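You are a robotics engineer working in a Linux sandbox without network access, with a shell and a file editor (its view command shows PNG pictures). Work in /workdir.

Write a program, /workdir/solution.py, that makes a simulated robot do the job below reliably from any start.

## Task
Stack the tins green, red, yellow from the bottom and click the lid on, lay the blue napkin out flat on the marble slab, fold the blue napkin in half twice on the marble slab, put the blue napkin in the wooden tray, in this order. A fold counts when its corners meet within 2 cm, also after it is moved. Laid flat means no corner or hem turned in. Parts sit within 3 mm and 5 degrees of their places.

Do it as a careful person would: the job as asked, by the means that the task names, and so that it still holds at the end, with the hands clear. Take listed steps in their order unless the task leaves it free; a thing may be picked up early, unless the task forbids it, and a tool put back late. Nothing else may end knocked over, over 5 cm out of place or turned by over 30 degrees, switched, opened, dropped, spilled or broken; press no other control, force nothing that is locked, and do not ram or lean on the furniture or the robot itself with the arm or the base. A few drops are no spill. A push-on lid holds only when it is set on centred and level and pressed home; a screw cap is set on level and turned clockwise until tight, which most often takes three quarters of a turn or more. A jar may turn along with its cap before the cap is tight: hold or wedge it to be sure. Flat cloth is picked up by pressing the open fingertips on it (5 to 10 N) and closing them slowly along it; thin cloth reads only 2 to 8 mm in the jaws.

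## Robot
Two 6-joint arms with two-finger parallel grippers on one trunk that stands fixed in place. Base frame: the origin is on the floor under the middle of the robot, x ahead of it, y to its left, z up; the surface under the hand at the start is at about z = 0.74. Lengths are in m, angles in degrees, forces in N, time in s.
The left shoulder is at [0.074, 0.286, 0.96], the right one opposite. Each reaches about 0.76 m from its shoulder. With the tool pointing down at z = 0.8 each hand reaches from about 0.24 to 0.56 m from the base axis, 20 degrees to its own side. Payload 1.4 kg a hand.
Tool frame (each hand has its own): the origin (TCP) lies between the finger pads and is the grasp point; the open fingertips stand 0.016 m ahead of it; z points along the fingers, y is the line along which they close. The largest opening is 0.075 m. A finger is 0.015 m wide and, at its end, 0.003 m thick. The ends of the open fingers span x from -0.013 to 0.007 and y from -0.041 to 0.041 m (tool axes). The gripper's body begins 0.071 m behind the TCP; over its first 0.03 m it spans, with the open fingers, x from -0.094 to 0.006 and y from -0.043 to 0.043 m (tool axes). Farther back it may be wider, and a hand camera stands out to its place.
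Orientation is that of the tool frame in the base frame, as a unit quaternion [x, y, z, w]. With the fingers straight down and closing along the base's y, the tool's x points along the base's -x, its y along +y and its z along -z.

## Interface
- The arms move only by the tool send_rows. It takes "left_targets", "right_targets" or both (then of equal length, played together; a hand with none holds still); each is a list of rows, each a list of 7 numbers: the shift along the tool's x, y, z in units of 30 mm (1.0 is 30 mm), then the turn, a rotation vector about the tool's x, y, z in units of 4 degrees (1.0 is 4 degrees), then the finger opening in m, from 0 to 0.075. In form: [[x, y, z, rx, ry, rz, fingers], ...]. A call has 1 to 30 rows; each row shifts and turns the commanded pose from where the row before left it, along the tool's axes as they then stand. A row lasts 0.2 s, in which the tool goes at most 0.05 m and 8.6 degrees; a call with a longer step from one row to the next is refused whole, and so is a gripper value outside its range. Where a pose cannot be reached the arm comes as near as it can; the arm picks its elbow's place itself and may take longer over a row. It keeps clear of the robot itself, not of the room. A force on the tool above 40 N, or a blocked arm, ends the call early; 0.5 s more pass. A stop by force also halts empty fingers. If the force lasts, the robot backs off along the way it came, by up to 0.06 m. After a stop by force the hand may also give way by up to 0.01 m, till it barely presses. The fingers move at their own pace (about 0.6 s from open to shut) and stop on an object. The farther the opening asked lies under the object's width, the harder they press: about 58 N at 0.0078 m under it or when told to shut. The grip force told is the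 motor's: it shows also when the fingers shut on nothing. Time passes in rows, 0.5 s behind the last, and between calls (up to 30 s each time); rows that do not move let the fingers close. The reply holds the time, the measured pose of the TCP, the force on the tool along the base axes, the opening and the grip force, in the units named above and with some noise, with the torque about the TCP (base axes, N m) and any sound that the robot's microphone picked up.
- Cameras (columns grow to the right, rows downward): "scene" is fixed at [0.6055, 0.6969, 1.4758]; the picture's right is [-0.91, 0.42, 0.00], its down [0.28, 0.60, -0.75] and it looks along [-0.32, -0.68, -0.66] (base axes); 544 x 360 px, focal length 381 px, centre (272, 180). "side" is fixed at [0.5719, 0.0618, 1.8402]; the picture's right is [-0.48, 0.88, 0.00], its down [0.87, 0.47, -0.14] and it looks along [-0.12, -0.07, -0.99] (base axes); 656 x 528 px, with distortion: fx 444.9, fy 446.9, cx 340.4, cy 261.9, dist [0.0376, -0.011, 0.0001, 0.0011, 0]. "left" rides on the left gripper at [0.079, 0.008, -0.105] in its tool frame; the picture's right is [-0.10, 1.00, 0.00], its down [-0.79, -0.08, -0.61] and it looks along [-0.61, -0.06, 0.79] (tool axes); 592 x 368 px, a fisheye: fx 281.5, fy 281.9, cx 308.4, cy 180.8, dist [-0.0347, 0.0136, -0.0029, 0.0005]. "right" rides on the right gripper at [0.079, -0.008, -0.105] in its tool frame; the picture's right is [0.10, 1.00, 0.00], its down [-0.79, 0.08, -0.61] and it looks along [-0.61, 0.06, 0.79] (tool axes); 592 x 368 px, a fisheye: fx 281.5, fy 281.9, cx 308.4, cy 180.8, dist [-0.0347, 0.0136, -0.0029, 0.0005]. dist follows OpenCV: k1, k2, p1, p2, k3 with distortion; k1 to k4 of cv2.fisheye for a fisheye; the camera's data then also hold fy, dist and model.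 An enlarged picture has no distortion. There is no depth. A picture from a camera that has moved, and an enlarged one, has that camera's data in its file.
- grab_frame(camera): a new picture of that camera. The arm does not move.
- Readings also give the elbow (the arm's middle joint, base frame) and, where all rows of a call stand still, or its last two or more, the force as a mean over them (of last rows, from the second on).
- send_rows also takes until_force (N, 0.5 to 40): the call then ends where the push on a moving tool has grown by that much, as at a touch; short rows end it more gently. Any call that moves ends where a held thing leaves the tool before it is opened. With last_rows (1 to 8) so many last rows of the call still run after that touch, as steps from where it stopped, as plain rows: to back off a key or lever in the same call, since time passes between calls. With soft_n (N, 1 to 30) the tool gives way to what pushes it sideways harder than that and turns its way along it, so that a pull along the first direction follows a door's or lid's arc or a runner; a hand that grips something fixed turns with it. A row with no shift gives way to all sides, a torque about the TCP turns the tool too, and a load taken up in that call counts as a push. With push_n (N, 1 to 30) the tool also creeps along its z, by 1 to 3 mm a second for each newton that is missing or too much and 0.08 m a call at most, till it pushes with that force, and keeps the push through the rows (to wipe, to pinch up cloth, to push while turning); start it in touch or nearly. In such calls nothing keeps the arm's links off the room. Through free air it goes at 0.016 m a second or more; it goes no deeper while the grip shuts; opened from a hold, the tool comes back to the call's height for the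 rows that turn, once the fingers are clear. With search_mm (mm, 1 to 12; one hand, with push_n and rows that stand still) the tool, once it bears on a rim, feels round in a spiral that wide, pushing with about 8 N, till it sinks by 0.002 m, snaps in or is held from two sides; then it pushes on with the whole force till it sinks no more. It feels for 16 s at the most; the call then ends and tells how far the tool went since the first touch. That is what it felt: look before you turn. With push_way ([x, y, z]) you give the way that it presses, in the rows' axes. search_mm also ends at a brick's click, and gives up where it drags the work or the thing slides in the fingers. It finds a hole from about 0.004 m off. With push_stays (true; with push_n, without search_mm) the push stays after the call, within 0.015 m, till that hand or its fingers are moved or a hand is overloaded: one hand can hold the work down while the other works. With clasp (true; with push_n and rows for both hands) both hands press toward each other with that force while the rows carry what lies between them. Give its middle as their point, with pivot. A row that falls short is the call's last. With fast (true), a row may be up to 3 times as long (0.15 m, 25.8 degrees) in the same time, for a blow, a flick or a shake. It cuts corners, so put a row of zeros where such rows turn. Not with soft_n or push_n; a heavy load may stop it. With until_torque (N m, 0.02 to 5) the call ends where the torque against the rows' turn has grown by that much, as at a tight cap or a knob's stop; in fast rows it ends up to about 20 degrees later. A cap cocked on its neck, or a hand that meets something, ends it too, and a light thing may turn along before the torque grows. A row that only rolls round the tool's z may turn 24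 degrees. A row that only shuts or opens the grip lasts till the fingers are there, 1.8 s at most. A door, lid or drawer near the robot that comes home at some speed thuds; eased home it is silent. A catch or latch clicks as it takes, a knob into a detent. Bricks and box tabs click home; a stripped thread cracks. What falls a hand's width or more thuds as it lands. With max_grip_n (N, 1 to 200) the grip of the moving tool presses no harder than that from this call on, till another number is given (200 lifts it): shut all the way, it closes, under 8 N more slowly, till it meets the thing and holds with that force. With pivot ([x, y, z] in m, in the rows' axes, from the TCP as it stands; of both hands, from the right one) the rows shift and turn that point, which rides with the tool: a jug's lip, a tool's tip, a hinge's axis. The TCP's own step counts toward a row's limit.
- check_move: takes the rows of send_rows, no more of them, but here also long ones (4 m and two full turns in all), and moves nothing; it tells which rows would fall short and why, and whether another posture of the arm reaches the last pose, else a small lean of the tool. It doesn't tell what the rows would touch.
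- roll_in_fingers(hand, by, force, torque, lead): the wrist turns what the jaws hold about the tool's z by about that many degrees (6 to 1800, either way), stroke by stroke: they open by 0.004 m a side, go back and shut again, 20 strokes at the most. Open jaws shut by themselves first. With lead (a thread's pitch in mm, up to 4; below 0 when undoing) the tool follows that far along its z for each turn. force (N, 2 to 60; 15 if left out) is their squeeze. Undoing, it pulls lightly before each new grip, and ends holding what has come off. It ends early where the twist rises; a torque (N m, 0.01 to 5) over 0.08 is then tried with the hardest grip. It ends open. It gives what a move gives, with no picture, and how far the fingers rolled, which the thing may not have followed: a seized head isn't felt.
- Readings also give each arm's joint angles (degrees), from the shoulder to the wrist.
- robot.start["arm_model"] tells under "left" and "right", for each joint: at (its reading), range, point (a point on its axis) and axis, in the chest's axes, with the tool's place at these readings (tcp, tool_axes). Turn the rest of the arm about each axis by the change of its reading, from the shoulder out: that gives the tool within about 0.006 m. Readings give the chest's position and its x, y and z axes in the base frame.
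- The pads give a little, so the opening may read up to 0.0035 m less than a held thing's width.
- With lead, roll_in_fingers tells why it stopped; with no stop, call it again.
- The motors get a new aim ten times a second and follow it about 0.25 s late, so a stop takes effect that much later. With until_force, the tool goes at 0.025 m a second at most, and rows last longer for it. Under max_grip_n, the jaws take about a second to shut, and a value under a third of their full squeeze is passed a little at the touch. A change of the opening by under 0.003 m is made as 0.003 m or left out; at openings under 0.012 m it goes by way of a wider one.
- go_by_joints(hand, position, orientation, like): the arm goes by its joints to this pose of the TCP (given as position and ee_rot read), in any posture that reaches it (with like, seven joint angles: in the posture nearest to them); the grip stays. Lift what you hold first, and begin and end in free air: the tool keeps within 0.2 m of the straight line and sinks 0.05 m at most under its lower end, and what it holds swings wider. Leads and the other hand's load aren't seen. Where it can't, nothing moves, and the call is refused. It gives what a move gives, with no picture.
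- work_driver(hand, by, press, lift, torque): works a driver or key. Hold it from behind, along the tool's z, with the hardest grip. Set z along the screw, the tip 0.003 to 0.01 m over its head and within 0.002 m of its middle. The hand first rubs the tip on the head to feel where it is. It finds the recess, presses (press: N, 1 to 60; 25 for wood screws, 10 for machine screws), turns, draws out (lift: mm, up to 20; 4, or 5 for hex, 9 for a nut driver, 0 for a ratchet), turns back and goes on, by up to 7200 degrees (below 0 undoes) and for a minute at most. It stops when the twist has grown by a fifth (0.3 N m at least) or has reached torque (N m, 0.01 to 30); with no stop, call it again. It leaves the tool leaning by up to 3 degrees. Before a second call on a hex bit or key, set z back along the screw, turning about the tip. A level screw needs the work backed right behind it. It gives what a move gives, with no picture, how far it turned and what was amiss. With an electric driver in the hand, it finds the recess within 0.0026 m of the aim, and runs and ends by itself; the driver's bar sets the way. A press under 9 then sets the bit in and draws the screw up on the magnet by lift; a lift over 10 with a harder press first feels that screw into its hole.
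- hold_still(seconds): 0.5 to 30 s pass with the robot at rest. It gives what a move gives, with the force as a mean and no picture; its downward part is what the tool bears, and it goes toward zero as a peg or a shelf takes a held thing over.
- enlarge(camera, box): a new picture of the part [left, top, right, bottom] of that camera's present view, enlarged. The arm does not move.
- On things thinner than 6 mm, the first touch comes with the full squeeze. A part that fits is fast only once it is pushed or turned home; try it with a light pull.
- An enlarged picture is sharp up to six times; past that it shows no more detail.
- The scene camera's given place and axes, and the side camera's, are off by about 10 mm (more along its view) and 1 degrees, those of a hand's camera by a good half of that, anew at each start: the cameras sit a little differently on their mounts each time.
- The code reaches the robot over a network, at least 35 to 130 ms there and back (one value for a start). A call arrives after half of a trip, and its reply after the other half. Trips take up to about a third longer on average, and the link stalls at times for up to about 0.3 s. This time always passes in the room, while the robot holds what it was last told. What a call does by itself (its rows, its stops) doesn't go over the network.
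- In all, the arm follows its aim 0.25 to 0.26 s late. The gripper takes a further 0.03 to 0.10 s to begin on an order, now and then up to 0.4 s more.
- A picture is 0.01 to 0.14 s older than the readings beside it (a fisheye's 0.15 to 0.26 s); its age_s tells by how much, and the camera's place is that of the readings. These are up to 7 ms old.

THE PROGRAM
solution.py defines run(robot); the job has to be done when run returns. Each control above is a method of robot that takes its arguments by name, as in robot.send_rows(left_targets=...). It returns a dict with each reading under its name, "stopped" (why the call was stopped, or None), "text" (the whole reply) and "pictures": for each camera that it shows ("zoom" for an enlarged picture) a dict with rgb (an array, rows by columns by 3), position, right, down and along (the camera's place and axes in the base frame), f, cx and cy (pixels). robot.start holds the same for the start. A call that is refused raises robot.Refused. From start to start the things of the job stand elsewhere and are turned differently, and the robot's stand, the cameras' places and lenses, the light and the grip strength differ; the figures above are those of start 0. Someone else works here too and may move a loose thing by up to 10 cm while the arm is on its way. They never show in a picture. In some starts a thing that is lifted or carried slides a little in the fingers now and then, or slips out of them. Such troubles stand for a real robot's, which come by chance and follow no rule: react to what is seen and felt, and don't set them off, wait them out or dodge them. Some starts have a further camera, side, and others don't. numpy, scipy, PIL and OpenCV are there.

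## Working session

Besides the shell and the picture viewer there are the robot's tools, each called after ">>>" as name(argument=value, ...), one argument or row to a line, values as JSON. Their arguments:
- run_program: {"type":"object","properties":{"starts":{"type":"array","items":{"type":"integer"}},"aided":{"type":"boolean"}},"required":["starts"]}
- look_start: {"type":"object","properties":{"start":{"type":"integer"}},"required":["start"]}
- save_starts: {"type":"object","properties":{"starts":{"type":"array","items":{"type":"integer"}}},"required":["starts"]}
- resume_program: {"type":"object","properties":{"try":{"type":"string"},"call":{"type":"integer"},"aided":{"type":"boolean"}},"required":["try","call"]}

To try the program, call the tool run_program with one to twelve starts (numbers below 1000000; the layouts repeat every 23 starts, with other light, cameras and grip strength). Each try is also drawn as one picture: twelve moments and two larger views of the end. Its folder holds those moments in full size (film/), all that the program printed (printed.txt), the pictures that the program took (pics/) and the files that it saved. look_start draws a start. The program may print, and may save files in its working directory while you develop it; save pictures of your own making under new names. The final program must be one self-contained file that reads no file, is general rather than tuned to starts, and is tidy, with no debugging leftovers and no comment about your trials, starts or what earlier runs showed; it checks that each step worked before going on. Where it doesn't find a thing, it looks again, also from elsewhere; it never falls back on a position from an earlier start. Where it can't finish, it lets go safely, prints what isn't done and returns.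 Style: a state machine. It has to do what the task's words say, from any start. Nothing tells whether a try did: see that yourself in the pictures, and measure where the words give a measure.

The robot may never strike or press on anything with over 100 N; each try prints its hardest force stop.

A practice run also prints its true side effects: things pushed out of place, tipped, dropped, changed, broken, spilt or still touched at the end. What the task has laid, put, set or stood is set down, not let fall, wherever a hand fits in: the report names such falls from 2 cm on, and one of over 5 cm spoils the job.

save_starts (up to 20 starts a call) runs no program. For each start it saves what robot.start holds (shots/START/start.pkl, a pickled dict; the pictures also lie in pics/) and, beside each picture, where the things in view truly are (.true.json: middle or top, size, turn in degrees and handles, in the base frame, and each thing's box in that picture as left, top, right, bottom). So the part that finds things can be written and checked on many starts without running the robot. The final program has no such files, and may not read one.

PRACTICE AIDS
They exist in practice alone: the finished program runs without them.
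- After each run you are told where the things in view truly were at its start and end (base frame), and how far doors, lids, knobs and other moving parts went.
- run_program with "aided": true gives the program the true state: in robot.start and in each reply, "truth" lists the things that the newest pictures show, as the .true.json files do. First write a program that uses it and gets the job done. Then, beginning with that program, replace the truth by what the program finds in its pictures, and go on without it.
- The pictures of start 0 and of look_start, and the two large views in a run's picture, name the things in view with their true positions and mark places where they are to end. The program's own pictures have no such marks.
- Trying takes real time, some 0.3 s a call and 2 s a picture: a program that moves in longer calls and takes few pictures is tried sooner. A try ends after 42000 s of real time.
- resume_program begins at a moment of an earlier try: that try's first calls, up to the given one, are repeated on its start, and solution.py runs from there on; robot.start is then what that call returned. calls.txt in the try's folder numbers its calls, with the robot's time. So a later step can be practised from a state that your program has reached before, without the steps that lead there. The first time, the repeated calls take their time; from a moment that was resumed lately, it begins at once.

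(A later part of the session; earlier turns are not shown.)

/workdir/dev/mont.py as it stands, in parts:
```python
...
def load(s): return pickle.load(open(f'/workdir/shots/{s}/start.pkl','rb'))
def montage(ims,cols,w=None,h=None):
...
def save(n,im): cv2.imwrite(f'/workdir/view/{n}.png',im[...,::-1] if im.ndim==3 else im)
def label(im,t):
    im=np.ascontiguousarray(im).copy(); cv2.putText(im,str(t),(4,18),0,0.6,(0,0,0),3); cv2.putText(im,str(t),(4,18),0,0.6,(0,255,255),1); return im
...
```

View /workdir/view/scenes.png

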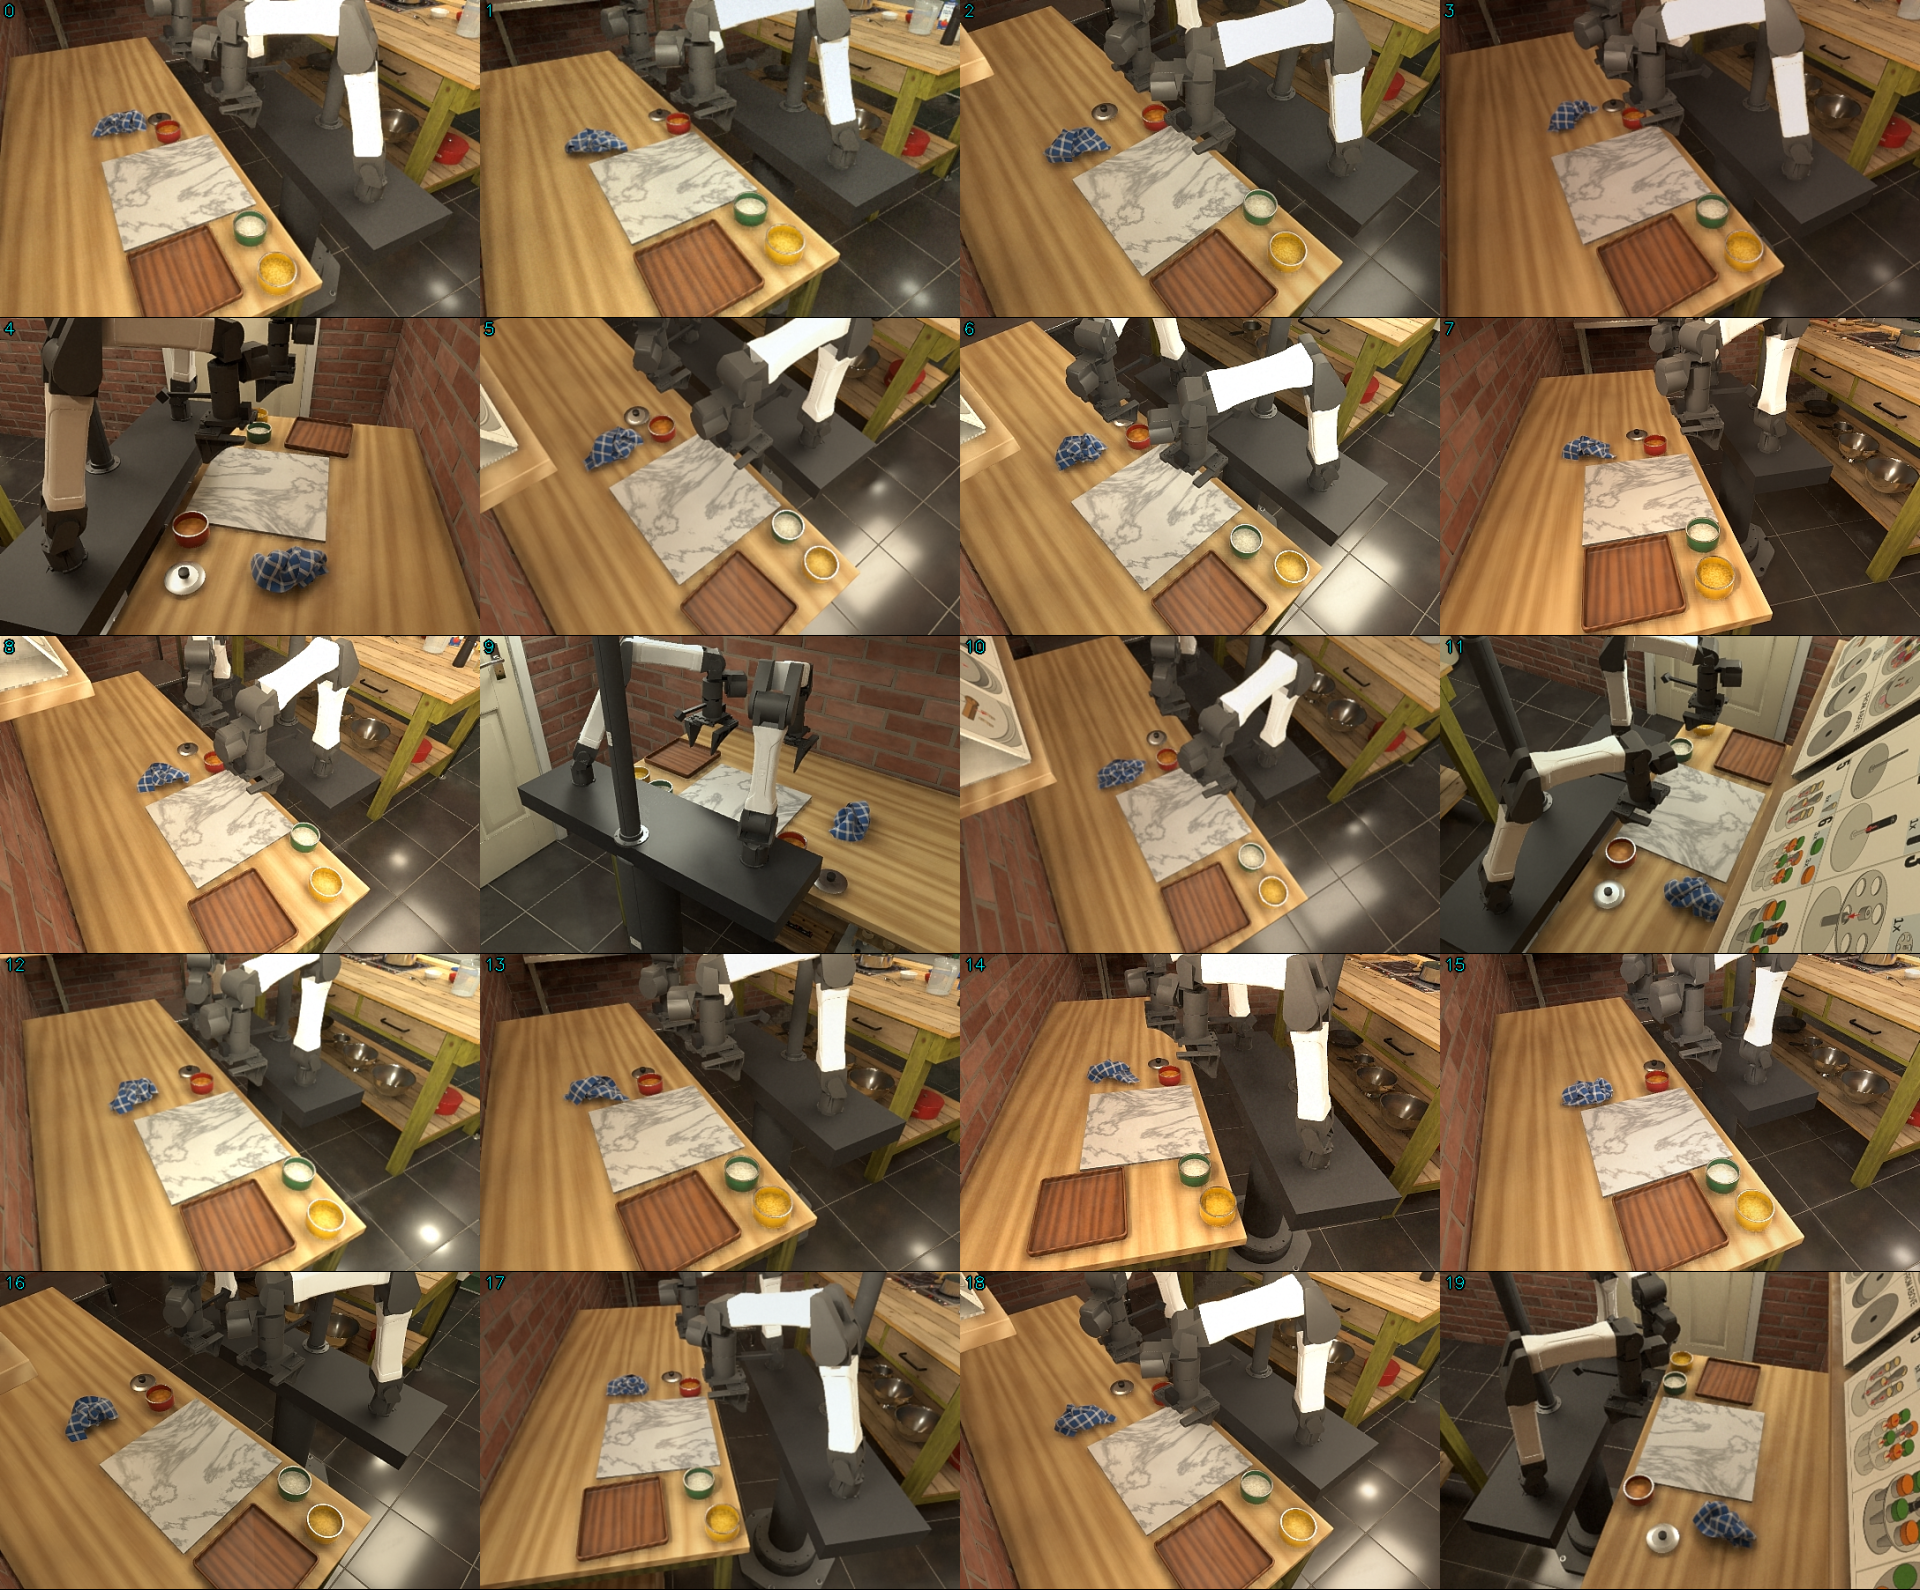

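View /workdir/view/sides.png

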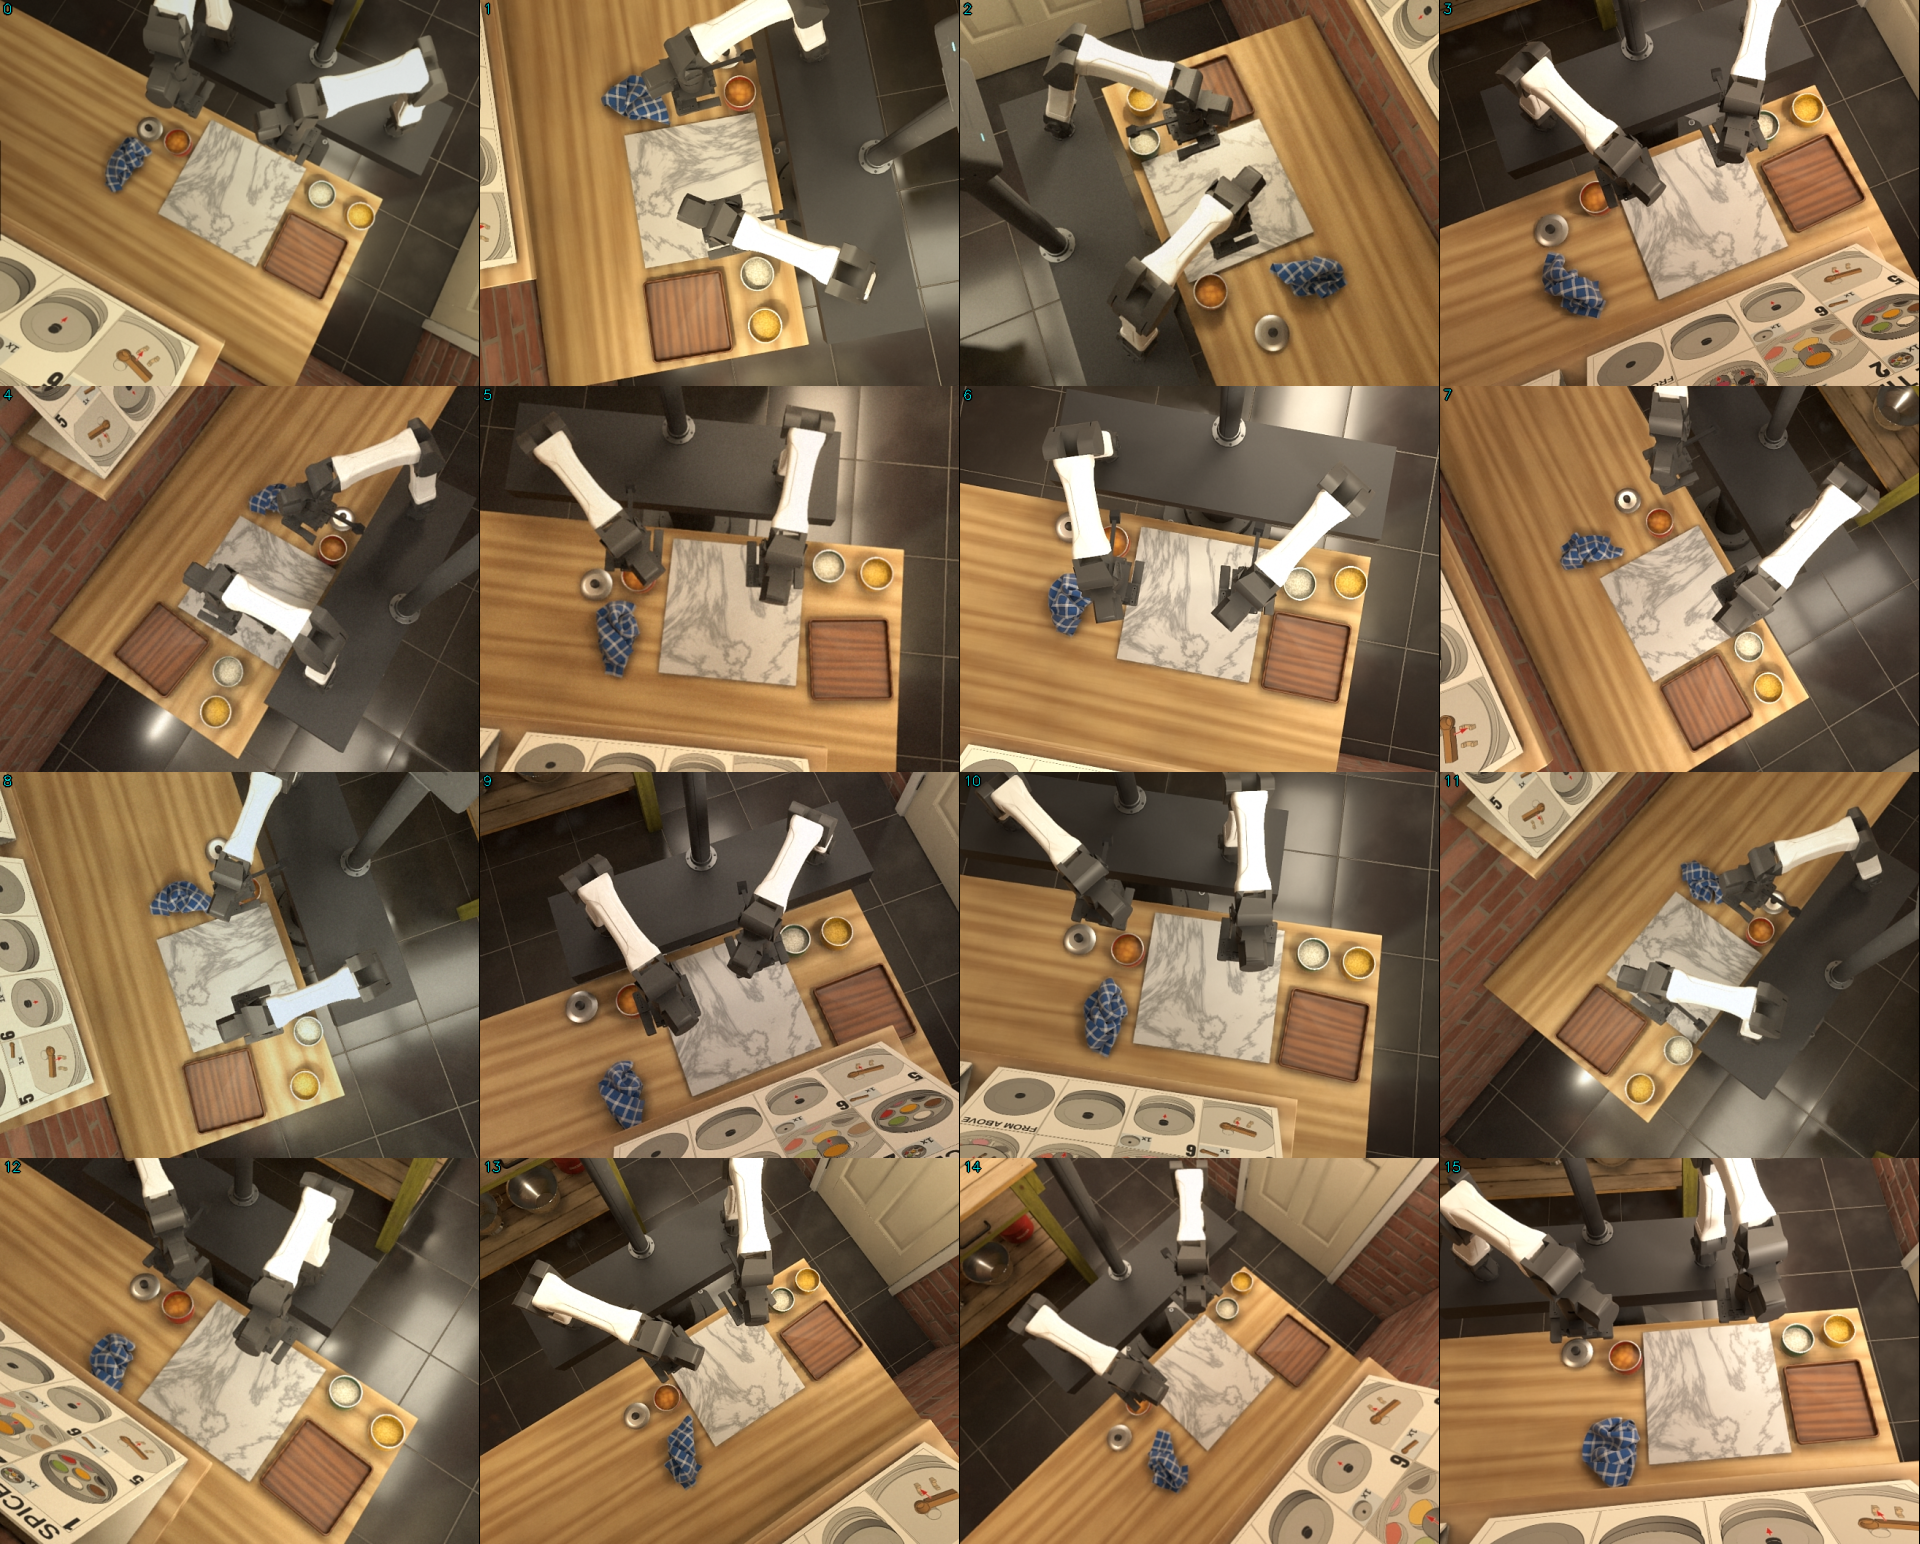

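```bash
cd /workdir; cat > solution.py <<'E'
import numpy as np, time, os, sys
def run(robot):
    print(os.getcwd(), os.listdir('.'), [a for a in dir(robot) if not a.startswith('_')])
    def call(n,**k):
        t=time.time(); r=getattr(robot,n)(**k); print('==',n,round(time.time()-t,2),'s', list(r.get('pictures',{})), [x for x in r if x not in('text','pictures')] if n not in seen else ''); seen.add(n); return r
    seen=set()
    r=call('send_rows',right_targets=[[0,-0.2,0.3,0,0,0,0.075]]*10); print(r['text']); print(r.get('truth'))
    r=call('send_rows',right_targets=[[0,0,0,0,0,0,0.075]]*2); print(r['time'],r['right_position'])
    r=call('send_rows',right_targets=[[0,0,0,0,0,0,0.075]]*2); print(r['time'],r['right_position'])
    r=call('check_move',right_targets=[[-20,0,0,0,0,0,0.075]]); print(r)
    r=call('grab_frame',camera='right'); print(r['text'])
    r=call('enlarge',camera='right',box=[200,60,400,220]); print(r['text'], {k:(v if k!='rgb' else v.shape) for k,v in r['pictures']['zoom'].items()})
    r=call('enlarge',camera='scene',box=[90,110,220,180]); print(r['text'], {k:(v if k!='rgb' else v.shape) for k,v in r['pictures']['zoom'].items()})
    r=call('enlarge',camera='scene',box=[250,230,350,340])
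    r=call('enlarge',camera='side',box=[135,150,275,270])
    r=call('hold_still',seconds=1); print(r['text'])
E
```

```text
(no output)
```

>>> run_program(
  starts=[0],
  aided=true,
)

```text
start 0: the program ran to its end; ended at 7 s after 10 calls; force stops 0; side effects: none; picture: runs/003_start0/film.png
truly, at the start (base frame, m): green tiffin tin middle [0.337, 0.206, 0.763], turned 160.0 degrees; red tiffin tin middle [0.405, -0.297, 0.763], turned -81.0 degrees; yellow tiffin tin middle [0.341, 0.346, 0.763], turned -42.0 degrees; tiffin lid middle [0.407, -0.416, 0.754], turned 176.0 degrees; blue napkin middle [0.556, -0.423, 0.765], its own corners [[0.573, -0.392, 0.741], [0.646, -0.455, 0.744], [0.631, -0.39, 0.747], [0.474, -0.369, 0.741]], 16% lying open; marble slab top [0.46, -0.06, 0.75], turned -90.0 degrees; lunch tray top [0.535, 0.251, 0.745], turned -89.0 degrees; wooden tray middle [0.535, 0.251, 0.751], turned -89.0 degrees
truly, at the end (base frame, m): green tiffin tin middle [0.337, 0.206, 0.763], turned 160.0 degrees; red tiffin tin middle [0.405, -0.297, 0.763], turned -81.0 degrees; yellow tiffin tin middle [0.341, 0.346, 0.763], turned -42.0 degrees; tiffin lid middle [0.407, -0.416, 0.754], turned 176.0 degrees; blue napkin middle [0.556, -0.423, 0.765], its own corners [[0.573, -0.392, 0.741], [0.646, -0.455, 0.744], [0.631, -0.39, 0.747], [0.474, -0.369, 0.741]], 16% lying open; marble slab top [0.46, -0.06, 0.75], turned -90.0 degrees; lunch tray top [0.535, 0.251, 0.745], turned -89.0 degrees; wooden tray middle [0.535, 0.251, 0.751], turned -89.0 degrees
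], [0.646, -0.455, 0.744], [0.631, -0.39, 0.747], [0.474, -0.369, 0.741]], 'lies_open': 0.16}, {'name': 'marble slab', 'top': [0.46, -0.06, 0.75], 'size': [0.37, 0.37], 'yaw': -90.0}, {'name': 'lunch tray', 'top': [0.535, 0.251, 0.745], 'size': [0.205, 0.205], 'yaw': -89.0}, {'name': 'wooden tray', 'centre': [0.535, 0.251, 0.751], 'size': [0.215, 0.215, 0.022], 'yaw': -89.0, 'tilt': 0, 'foot_top_z': [0.74, 0.762]}], 'pictures': {}}
== grab_frame 0.61 s ['right'] ['stopped', 'taken', 'truth']
taken
== enlarge 0.47 s ['zoom'] ['stopped', '2.61 times; it has an f, cx and cy of its own', 'truth']
2.61 times; it has an f, cx and cy of its own {'position': array([ 0.2204, -0.3175,  1.0422]), 'right': array([-0.0951,  0.9954, -0.0031]), 'down': array([0.7943, 0.0777, 0.6025]), 'along': array([ 0.6   ,  0.0548, -0.7981]), 'f': 735.7, 'cx': 323.4, 'cy': 421.3, 'age_s': 0.191, 'rgb': (592, 592, 3)}
== enlarge 0.26 s ['zoom'] 
4.18 times; it has an f, cx and cy of its own {'position': array([0.6055, 0.6969, 1.4758]), 'right': array([-0.9064,  0.4225,  0.    ]), 'down': array([ 0.2785,  0.5975, -0.7519]), 'along': array([-0.3177, -0.6815, -0.6592]), 'f': 1594.1, 'cx': 761.6, 'cy': 326.5, 'age_s': 0.103, 'rgb': (360, 544, 3)}
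== enlarge 0.24 s ['zoom'] 
== enlarge 0.45 s ['zoom'] 
== hold_still 0.58 s [] ['stopped', 'time', 'left_position', 'left_ee_rot', 'left_wrist_force', 'left_mean force', 'left_wrist_torque', 'left_opening', 'left_finger_force', 'left_joint angles', 'left_elbow', 'right_position', 'right_ee_rot', 'right_wrist_force', 'right_mean force', 'right_wrist_torque', 'right_opening', 'right_finger_force', 'right_joint angles', 'right_elbow', 'chest position', 'chest axes', 'truth']
time: 6.8
left_position: [0.2696, 0.0441, 0.9938]
left_ee_rot: [0.001, 1.0, 0.002, 0.001]
left_wrist_force: [0.1, 0.0, 0.2]
left_mean force: [-0.35, 0.16, -0.07]
left_wrist_torque: [0.01, -0.01, 0.01]
left_opening: 0.075
left_finger_force: 0.1
left_joint angles: [45.4, 19.9, 0.0, 78.0, 82.2, 90.2, 45.2]
left_elbow: [0.137, 0.2219, 1.208]
right_position: [0.2977, -0.3116, 0.9367]
right_ee_rot: [0.001, 1.0, -0.002, -0.006]
right_wrist_force: [1.3, 0.4, -0.2]
right_mean force: [0.81, 0.33, 0.79]
right_wrist_torque: [-0.02, 0.04, -0.02]
right_opening: 0.075
right_finger_force: 0.1
right_joint angles: [-2.2, 3.7, 0.0, 110.8, 66.2, 90.2, -2.1]
right_elbow: [0.0969, -0.3009, 1.2232]
chest position: [-0.0001, 0.0002, 0.96]
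chest axes: [[1.0, 0.0, 0.0], [0.0, 1.0, 0.0], [0.0, 0.0, 1.0]]
```

```bash
cd /workdir; ls -R runs/003_start0 | head -60; cut -c1-700 runs/003_start0/printed.txt | head -32; cat runs/003_start0/calls.txt | cut -c1-200
```

```text
runs/003_start0:
calls.txt
film
film.png
pics
printed.txt
solution.py

runs/003_start0/film:
00_0s.png
01_0s.png
02_0s.png
03_5s.png
04_5s.png
05_5s.png
06_5s.png
07_5s.png
08_5s.png
09_7s.png
10_7s.png
11_7s.png

runs/003_start0/pics:
000_left.json
000_left.png
000_right.json
000_right.png
000_scene.json
000_scene.png
000_side.json
000_side.png
005_right.json
005_right.png
006_zoom.json
006_zoom.png
007_zoom.json
007_zoom.png
008_zoom.json
008_zoom.png
010_zoom.json
010_zoom.png
/workdir/runs/003_start0 ['.link', 'solution.py', 'printed.txt', 'pics'] ['Refused', 'start']
== send_rows 1.07 s [] ['stopped', 'time', 'left_position', 'left_ee_rot', 'left_wrist_force', 'left_wrist_torque', 'left_opening', 'left_finger_force', 'left_joint angles', 'left_elbow', 'right_position', 'right_ee_rot', 'right_wrist_force', 'right_wrist_torque', 'right_opening', 'right_finger_force', 'right_joint angles', 'right_elbow', "right joints allow a turn about the tool's z of", 'chest position', 'chest axes', 'truth']
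time: 2.6
left_position: [0.2695, 0.0441, 0.9938]
left_ee_rot: [0.001, 1.0, 0.002, 0.001]
left_wrist_force: [-0.2, 0.4, 0.3]
left_wrist_torque: [0.02, -0.03, 0.0]
left_opening: 0.075
left_finger_force: 0.2
left_joint angles: [45.4, 19.9, 0.0, 78.0, 82.2, 90.2, 45.2]
left_elbow: [0.137, 0.2219, 1.208]
right_position: [0.2982, -0.3113, 0.9371]
right_ee_rot: [0.001, 1.0, -0.002, -0.005]
right_wrist_force: [4.6, 0.8, 1.9]
right_wrist_torque: [0.01, 0.07, -0.06]
right_opening: 0.075
right_finger_force: 0.0
right_joint angles: [-2.2, 3.7, 0.0, 110.7, 66.3, 90.2, -2.0]
right_elbow: [0.0969, -0.3009, 1.2232]
right joints allow a turn about the tool's z of: [130.0, -120.0]
chest position: [-0.0001, 0.0002, 0.96]
chest axes: [[1.0, 0.0, 0.0], [0.0, 1.0, 0.0], [0.0, 0.0, 1.0]]
[{'name': 'green tiffin tin', 'centre': [0.337, 0.206, 0.763], 'size': [0.088, 0.088, 0.046], 'yaw': 160.0, 'tilt': 0, 'foot_top_z': [0.74, 0.786]}, {'name': 'red tiffin tin', 'centre': [0.405, -0.297, 0.763], 'size': [0.088, 0.088, 0.046], 'yaw': -81.0, 'tilt': 0, 'foot_top_z': [0.74, 0.786]}, {'name': 'yellow tiffin tin', 'centre': [0.341, 0.346, 0.763], 'size': [0.088, 0.088, 0.046], 'yaw': -42.0, 'tilt': 0, 'foot_top_z': [0.74, 0.786]}, {'name': 'tiffin lid', 'centre': [0.407, -0.416, 0.754], 'size': [0.089, 0.089, 0.028], 'yaw': 176.0, 'tilt': 0, 'foot_top_z': [0.74, 0.768]}, {'name': 'blue napkin', 'centre': [0.556, -0.423, 0.765], 'corners': [[0.463, -0.452, 0.76], [0.646, -0.455, 0.7
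== send_rows 0.4 s [] 
3.6 [0.2977, -0.3116, 0.9367]
== send_rows 0.39 s [] 
4.6 [0.2977, -0.3116, 0.9367]
== check_move 0.1 s [] ['stopped', 'right hand would fall short', 'truth']
{'stopped': None, 'text': 'right hand would fall short: row 1 (row 1: joint 4 at its end (1 is at the shoulder); short by 0.411 m and 0.0 degrees; no clear posture reaches the last pose from here)', 'right hand would fall short': 'row 1 (row 1: joint 4 at its end (1 is at the shoulder); short by 0.411 m and 0.0 degrees; no clear posture reaches the last pose from here)', 'truth': [{'name': 'green tiffin tin', 'centre': [0.337, 0.206, 0.763], 'size': [0.088, 0.088, 0.046], 'yaw': 160.0, 'tilt': 0, 'foot_top_z': [0.74, 0.786]}, {'name': 'red tiffin tin', 'centre': [0.405, -0.297, 0.763], 'size': [0.088, 0.088, 0.046], 'yaw': -81.0, 'tilt': 0, 'foot_top_z': [0.74, 0.786]}, {'name': 'yellow tiff
== grab_frame 0.61 s ['right'] ['stopped', 'taken', 'truth']
taken
== enlarge 0.47 s ['zoom'] ['stopped', '2.61 times; it has an f, cx and cy of its own', 'truth']
1 2.6 s send_rows
2 3.6 s send_rows
3 4.6 s send_rows
4 4.7 s check_move
5 4.8 s grab_frame
6 4.9 s enlarge
7 5.0 s enlarge
8 5.1 s enlarge
9 5.2 s enlarge
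10 6.8 s hold_still
```

```bash
cd /workdir; cat > dev/m.py <<'E'
#!/usr/bin/env python3
# montage of files: m.py out cols w h files...
import sys,cv2,os
sys.path.insert(0,'/workdir/dev')
from mont import *
out,cols,w,h=sys.argv[1],*map(int,sys.argv[2:5])
save(out,montage([label(cv2.imread(f)[...,::-1],os.path.basename(f)[:-4]) for f in sys.argv[5:]],cols,w,h))
E
chmod +x dev/m.py; dev/m.py a 3 592 500 runs/003_start0/pics/00[5-9]*.png runs/003_start0/pics/01*.png
```

```text
(no output)
```

View /workdir/view/a.png

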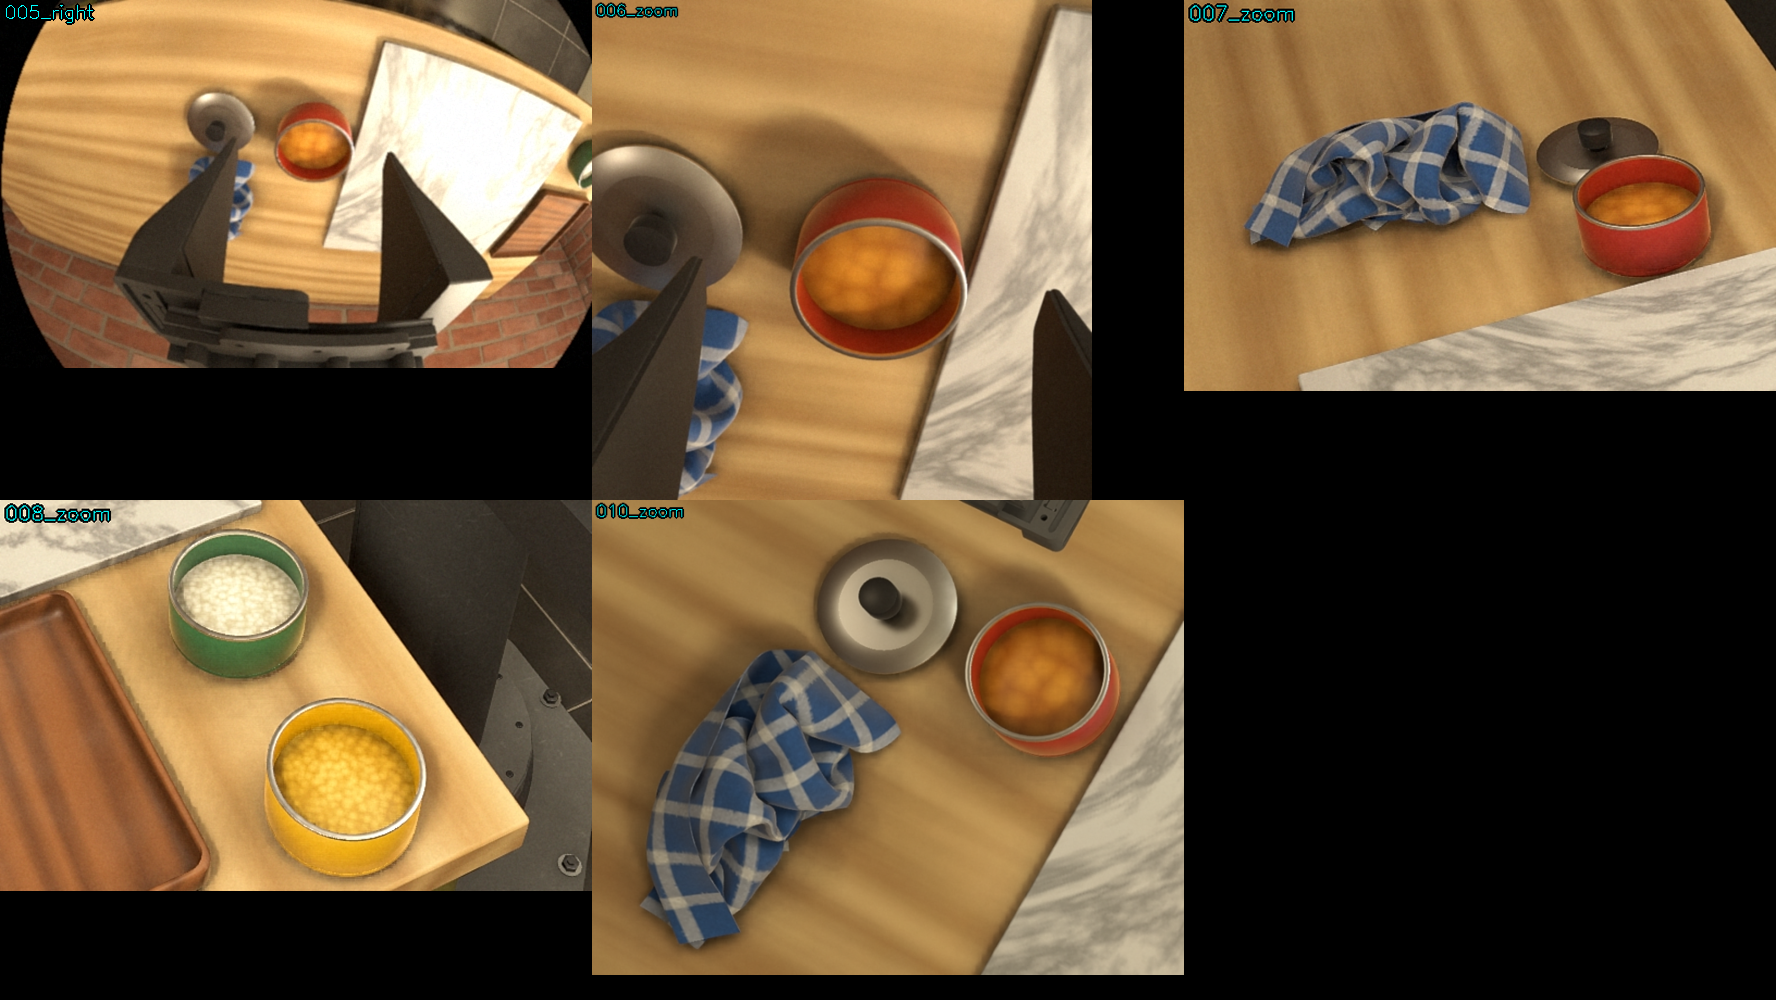

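```bash
cd /workdir; mkdir -p src exp; cat > src/a_geometry.py <<'E'
import cv2
import numpy as np
from scipy import ndimage
from scipy.optimize import least_squares
from scipy.spatial.transform import Rotation

HANDS = ("left", "right")
UP = np.array([0.0, 0.0, 1.0])


# ---------------------------------------------------------------- geometry

def unit(v):
    v = np.asarray(v, float)
    return v / np.maximum(np.linalg.norm(v, axis=-1, keepdims=True), 1e-12)


def norm(v):
    return np.linalg.norm(v, axis=-1)


def turn(rotvec):
    return Rotation.from_rotvec(rotvec).as_matrix()


def rotvec_of(matrix):
    return Rotation.from_matrix(matrix).as_rotvec()


def turn_onto(a, b):
    """The smallest rotation that takes direction a to direction b."""
    a, b = unit(a), unit(b)
    axis = np.cross(a, b)
    return turn(unit(axis) * np.arctan2(norm(axis), a @ b))


def pose(axes, origin):
    result = np.eye(4)
    result[:3, :3], result[:3, 3] = axes, origin
    return result


def small_pose(six):
    return pose(turn(six[3:6]), six[:3])


def inverse(frame):
    return pose(frame[:3, :3].T, -frame[:3, :3].T @ frame[:3, 3])


def apply(frame, points):
    return np.asarray(points, float) @ frame[:3, :3].T + frame[:3, 3]


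def shifted(frame, shift):
    return pose(frame[:3, :3], frame[:3, 3] + shift)


def blend(a, b, share):
    axes = a[:3, :3] @ turn(share * rotvec_of(a[:3, :3].T @ b[:3, :3]))
    return pose(axes, a[:3, 3] + share * (b[:3, 3] - a[:3, 3]))


def gap(a, b):
    """Distance (m) and angle (degrees) between two poses."""
    return norm(a[:3, 3] - b[:3, 3]), np.degrees(norm(rotvec_of(a[:3, :3].T @ b[:3, :3])))


def at_height(xy, z):
    xy = np.asarray(xy, float)[..., :2]
    return np.concatenate([xy, np.broadcast_to(z, xy.shape[:-1])[..., None]], axis=-1)


def heading(angle):
    return np.stack([np.cos(angle), np.sin(angle), np.zeros_like(angle, float)], axis=-1)


def bearing(v):
    return np.arctan2(v[..., 1], v[..., 0])


def wrap(angle):
    return (angle + np.pi) % (2 * np.pi) - np.pi


# ---------------------------------------------------------------- arm model

class Chain:
    """Kinematics of one arm: a turret, three parallel hinges, a wrist yaw and a roll."""

    def __init__(self, model, chest):
        used = [i for i, axis in enumerate(model["axis"]) if norm(axis) > 0.5]
        self.home = np.radians(model["at"])[used]
        self.limits = np.radians(model["range"])[used]
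        self.points = apply(chest, model["point"])[used]
        self.axes = unit(np.array(model["axis"])[used] @ chest[:3, :3].T)
        tool_axes = Rotation.from_matrix(np.array(model["tool_axes"]).T).as_matrix()
        self.tool = chest @ pose(tool_axes, model["tcp"])
        self.foot = self.points[0]
        along = np.linalg.lstsq(np.c_[self.axes[4], -self.axes[5]],
                                self.points[5] - self.points[4], rcond=None)[0]
        self.points[4] = self.points[5] = self.points[5] + along[1] * self.axes[5]
        self.wrist_in_tool = apply(inverse(self.tool), self.points[5])
        outward = unit(np.cross(self.axes[1], UP))
        outward *= np.sign(outward @ (self.points[3] - self.foot))
        flat = np.c_[(self.points - self.foot) @ outward, self.points[:, 2]]
        self.shoulder = flat[1]
        self.lengths = norm(np.diff(flat[1:5], axis=0))
        hinge, last_link = np.cross(outward, UP), unit(self.points[4] - self.points[3])
        natural = [UP, hinge, hinge, hinge, np.cross(last_link, hinge), tool_axes[:, 2]]
        self.signs = np.sign(np.sum(self.axes * natural, axis=1))
        self.zero = self.home - self.signs * self._natural_angles(self.tool)[0]

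    def frames(self, angles):
        """The motion of each link from its home place."""
        motion, result = np.eye(4), []
        for axes, point in zip(turn(self.axes * (angles - self.home)[:, None]), self.points):
            motion = motion @ pose(axes, point - axes @ point)
            result.append(motion)
        return result

    def forward(self, angles):
        return self.frames(angles)[-1] @ self.tool

    def _natural_angles(self, tool):
        x_axis, z_axis = tool[..., :3, 0], tool[..., :3, 2]
        wrist = tool[..., :3, :3] @ self.wrist_in_tool + tool[..., :3, 3]
        swing = bearing(wrist - self.foot)
        outward = heading(swing)
        hinge = np.cross(outward, UP)
        pitch = np.arctan2(z_axis[..., 2], np.sum(z_axis * outward, -1))
        yaw = np.arcsin(np.clip(np.sum(z_axis * hinge, -1), -1, 1))
        yaw_axis = unit(np.cross(z_axis, hinge))
        roll = np.arctan2(np.sum(np.cross(yaw_axis, x_axis) * z_axis, -1), np.sum(yaw_axis * x_axis, -1))
        upper, fore, last = self.lengths
        reach = norm((wrist - self.foot)[..., :2]) - last * np.cos(pitch) - self.shoulder[0]
        rise = wrist[..., 2] - last * np.sin(pitch) - self.shoulder[1]
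        cosine = (reach ** 2 + rise ** 2 - upper ** 2 - fore ** 2) / (2 * upper * fore)
        bend = -np.arccos(np.clip(cosine, -1, 1))
        lift = np.arctan2(rise, reach) - np.arctan2(fore * np.sin(bend), upper + fore * np.cos(bend))
        return np.stack([swing, lift, bend, wrap(pitch - lift - bend), yaw, roll], -1), cosine

    def solve(self, tool):
        """Joint angles for tool poses, and the degrees left to the nearest limit or to a straight elbow."""
        natural, cosine = self._natural_angles(tool)
        angles = self.zero + self.signs * natural
        room = np.minimum(angles - self.limits[:, 0], self.limits[:, 1] - angles).min(-1)
        elbow_room = -natural[..., 2] - np.radians(18) - 3 * np.maximum(cosine - 1, 0)
        return angles, np.degrees(np.minimum(room, elbow_room))
E
cat > dev/t_kin.py <<'E'
import sys; sys.path.insert(0,'/workdir/dev')
from mont import *
exec(open('/workdir/src/a_geometry.py').read())
np.set_printoptions(precision=4,suppress=True,linewidth=160)
for s in (0,7,19):
  d=load(s)
  for h in HANDS:
    c=Chain(d['arm_model'][h],pose(np.eye(3),[0,0,0.96]))
    T=pose(Rotation.from_quat(d[h+'_ee_rot']).as_matrix(),d[h+'_position'])
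    print(h,c.lengths,c.shoulder,c.wrist_in_tool,c.signs,np.degrees(c.zero),gap(T,c.tool))
    q=c.home+np.random.uniform(-.5,.5,6)
    print(np.degrees(c.solve(c.forward(q))[0]-q))
# reach
c=Chain(d['arm_model']['left'],pose(np.eye(3),[0,0,0.96]))
D=np.diag([-1.,1,-1])
for z in (0.765,0.85,0.95,1.05,1.15,1.25,1.35):
  out=[]
  for tilt in (-15,0,15,30,45,60,75,90):
    rs=np.arange(0.05,0.85,0.01)
    T=np.array([pose(turn([0,-np.radians(tilt),0])@D,[0.06+r,0.3,z]) for r in rs])
    ok=c.solve(T)[1]>2
    out.append(f"{tilt}:"+(f"{rs[ok].min():.2f}-{rs[ok].max():.2f}" if ok.any() else '---------'))
  print(z,' '.join(out))
E
python3 dev/t_kin.py
```

```text
left [0.2639 0.2522 0.0739] [0.02 0.96] [-0.0439  0.     -0.1664] [-1. -1. -1. -1. -1. -1.] [ -0.0013  89.9946  13.7735 -13.7724  90.0034   0.0003] (np.float64(9.999999999998899e-05), np.float64(0.018344732621580283))
[ 0.0001 -0.0007  0.0023 -0.0026  0.0013 -0.0005]
right [0.264  0.2522 0.074 ] [0.02 0.96] [-0.0439  0.     -0.1663] [ 1. -1. -1. -1.  1.  1.] [  0.0023  89.9914  13.7664 -13.7633  89.9993  -0.0003] (np.float64(0.0), np.float64(0.06899177036513564))
[ 0.0012 -0.     -0.0003  0.0003  0.001   0.0009]
left [0.264  0.2523 0.074 ] [0.02 0.96] [-0.044  -0.     -0.1663] [-1. -1. -1. -1. -1. -1.] [ -0.003   90.0055  13.7717 -13.7717  90.0014  -0.0106] (np.float64(9.999999999998899e-05), np.float64(0.04928513338727024))
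[ 0.0011 -0.0003 -0.0005 -0.0007  0.0042  0.0001]
right [0.264  0.2523 0.074 ] [0.02 0.96] [-0.044   0.     -0.1663] [ 1. -1. -1. -1.  1.  1.] [ -0.0107  90.0003  13.7742 -13.7759  90.0027  -0.0119] (np.float64(0.0), np.float64(0.04131898503053744))
[ 0.0017 -0.0035  0.006  -0.0076  0.0017  0.0036]
left [0.264  0.2523 0.074 ] [0.02 0.96] [-0.044   0.     -0.1663] [-1. -1. -1. -1. -1. -1.] [  0.0121  90.0042  13.7538 -13.7646  89.9969   0.012 ] (np.float64(0.00017320508075687667), np.float64(0.005728208881410821))
[ 0.001  -0.0007  0.0004 -0.0025 -0.0001  0.0022]
right [0.264  0.2522 0.0741] [0.02 0.96] [-0.044  -0.     -0.1662] [ 1. -1. -1. -1.  1.  1.] [ -0.0073  89.9973  13.7737 -13.7637  90.0018  -0.0045] (np.float64(9.999999999998899e-05), np.float64(0.019439551341973258))
[-0.0011  0.0003 -0.0001 -0.0001 -0.001  -0.0025]
0.765 -15:0.05-0.42 0:0.06-0.48 15:0.12-0.54 30:0.19-0.60 45:0.26-0.66 60:0.32-0.71 75:0.47-0.74 90:0.59-0.74
0.85 -15:0.05-0.39 0:0.05-0.46 15:0.05-0.53 30:0.07-0.59 45:0.19-0.65 60:0.29-0.71 75:0.35-0.74 90:0.54-0.76
0.95 -15:0.05-0.28 0:0.05-0.41 15:0.05-0.49 30:0.05-0.56 45:0.09-0.62 60:0.16-0.69 75:0.22-0.74 90:0.35-0.76
1.05 -15:--------- 0:--------- 15:0.14-0.40 30:0.09-0.49 45:0.09-0.57 60:0.13-0.64 75:0.16-0.71 90:0.23-0.75
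1.15 -15:--------- 0:--------- 15:--------- 30:0.25-0.34 45:0.12-0.48 60:0.13-0.57 75:0.15-0.65 90:0.17-0.71
1.25 -15:--------- 0:--------- 15:--------- 30:--------- 45:--------- 60:0.14-0.44 75:0.15-0.56 90:0.17-0.64
1.35 -15:--------- 0:--------- 15:--------- 30:--------- 45:--------- 60:--------- 75:0.17-0.35 90:0.17-0.52
```

```bash
cd /workdir; cat > exp/lib0.py <<'E'
import pickle, time
np.set_printoptions(precision=4,suppress=True,linewidth=160)
DOWN=np.diag([-1.,1,-1])
class Bot:
    def __init__(s,robot):
        s.robot=robot; s.r=robot.start
        am=pickle.load(open('/workdir/shots/0/start.pkl','rb'))['arm_model']
        s.ch={h:Chain(robot.start.get('arm_model',am)[h],pose(np.eye(3),[0,0,0.96])) for h in HANDS}
        s.open={h:0.075 for h in HANDS}; s.log=[]
    def T(s,h): return pose(Rotation.from_quat(s.r[h+'_ee_rot']).as_matrix(),s.r[h+'_position'])
    def q(s,h): return np.radians(np.delete(s.r[h+'_joint angles'],2))
    def rows(s,h,path):
        out=[];p=s.T(h)
        for t in path:
            d=inverse(p)@t; out.append([*(d[:3,3]/0.03),*(np.degrees(rotvec_of(d[:3,:3]))/4),s.open[h]]); p=t
        return np.array(out).tolist()
    def play(s,paths,**kw):
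        rows={h:s.rows(h,p) for h,p in paths.items()}
        n=len(next(iter(rows.values())))
        for i in range(0,n,30):
            s.r=s.robot.send_rows(**{h+'_targets':r[i:i+30] for h,r in rows.items()},**kw)
            if s.r['stopped']: print('stopped',s.r['stopped']); break
        return s.r
    def line(s,tg,step=0.03,**kw):
        n=max(int(np.ceil(max(gap(s.T(h),t)[0]/step,gap(s.T(h),t)[1]/7,1))) for h,t in tg.items())
        return s.play({h:[blend(s.T(h),t,(i+1)/n) for i in range(n)] for h,t in tg.items()},**kw)
    def joint(s,tg):
        n=2
        while True:
            P={h:[s.ch[h].forward(s.q(h)+(s.ch[h].solve(t)[0]-s.q(h))*i/n) for i in range(n+1)] for h,t in tg.items()}
            m=max(max(gap(a,b)[0]/0.045,gap(a,b)[1]/8) for p in P.values() for a,b in zip(p,p[1:]))
            if m<=1: break
            n=int(np.ceil(n*m))
        return s.play({h:p[1:] for h,p in P.items()})
    def mk(s,h,p,tilt=0,roll=0,side=0):
        a=bearing(np.array(p)-s.ch[h].foot)
        return pose(turn([0,0,a])@turn([0,-np.radians(tilt),0])@turn([np.radians(side),0,0])@turn([0,0,np.radians(roll)])@DOWN,p)
    def pic(s,cam,box=None,tag=None):
        r=s.robot.grab_frame(camera=cam) if box is None else s.robot.enlarge(camera=cam,box=box)
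        p=next(iter(r['pictures'].values()))
        s.log.append(dict(cam=cam,box=box,pic=p,r={k:v for k,v in s.r.items() if k!='pictures'},truth=r.get('truth'),tag=tag))
        return p
    def dump(s): pickle.dump(s.log,open('log.pkl','wb'))
E
cat > exp/calib.py <<'E'
def run(robot):
    b=Bot(robot); rng=np.random.default_rng(1)
    slab=np.array([t for t in robot.start['truth'] if t['name']=='marble slab'][0]['top'])
    park={h:b.mk(h,[0.2,0.52*sg,1.02],15) for h,sg in zip(HANDS,(1,-1))}
    for h in HANDS: b.pic(h,tag='start')
    b.pic('left',[0,0,592,368]); b.pic('left',[100,0,500,250]); b.pic('left',[200,110,420,250]); b.pic('right',[200,110,420,250])
    b.joint(park)
    for h in HANDS:
        p=robot.start['pictures'][h]
        C=inverse(b.ch[h].tool)@pose(np.c_[p['right'],p['down'],p['along']],p['position'])
        n=0
        while n<30:
            T=b.mk(h,[rng.uniform(.2,.5),slab[1]+rng.uniform(-.3,.3),rng.uniform(0.9,1.12)],rng.uniform(-15,45),rng.uniform(-100,100),rng.uniform(-25,25))
            if b.ch[h].solve(T)[1]<5: continue
            cam=T@C
            c=apply(inverse(cam),slab+np.array([[1,1,0],[1,-1,0],[-1,-1,0],[-1,1,0],[0,0,0]])*0.185)
            el=np.degrees(np.arctan2(c[:,1],np.hypot(c[:,0],c[:,2]))); az=np.degrees(np.arctan2(c[:,0],c[:,2]))
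            if el.min()<-33 or el[4]>0 or abs(az).max()>52: continue
            if (T[1,3]<-0.15 if h=='left' else T[1,3]>0.15): continue
            b.joint({h:T}); b.r=robot.hold_still(seconds=0.5); print(h,np.degrees(b.q(h)).round(),(b.T(h)[:3,3]-T[:3,3])*1e3,round(gap(b.T(h),T)[1],2),b.r[h+'_mean force'])
            b.pic(h,tag='cal'); n+=1
        b.joint({h:park[h]})
    b.dump()
E
cat > dev/mkexp.sh <<'E'
#!/bin/bash
cd /workdir; cat "$@" > solution.py; python3 -m py_compile solution.py
E
chmod +x dev/mkexp.sh; dev/mkexp.sh src/a_geometry.py exp/lib0.py exp/calib.py
```

```text
(no output)
```

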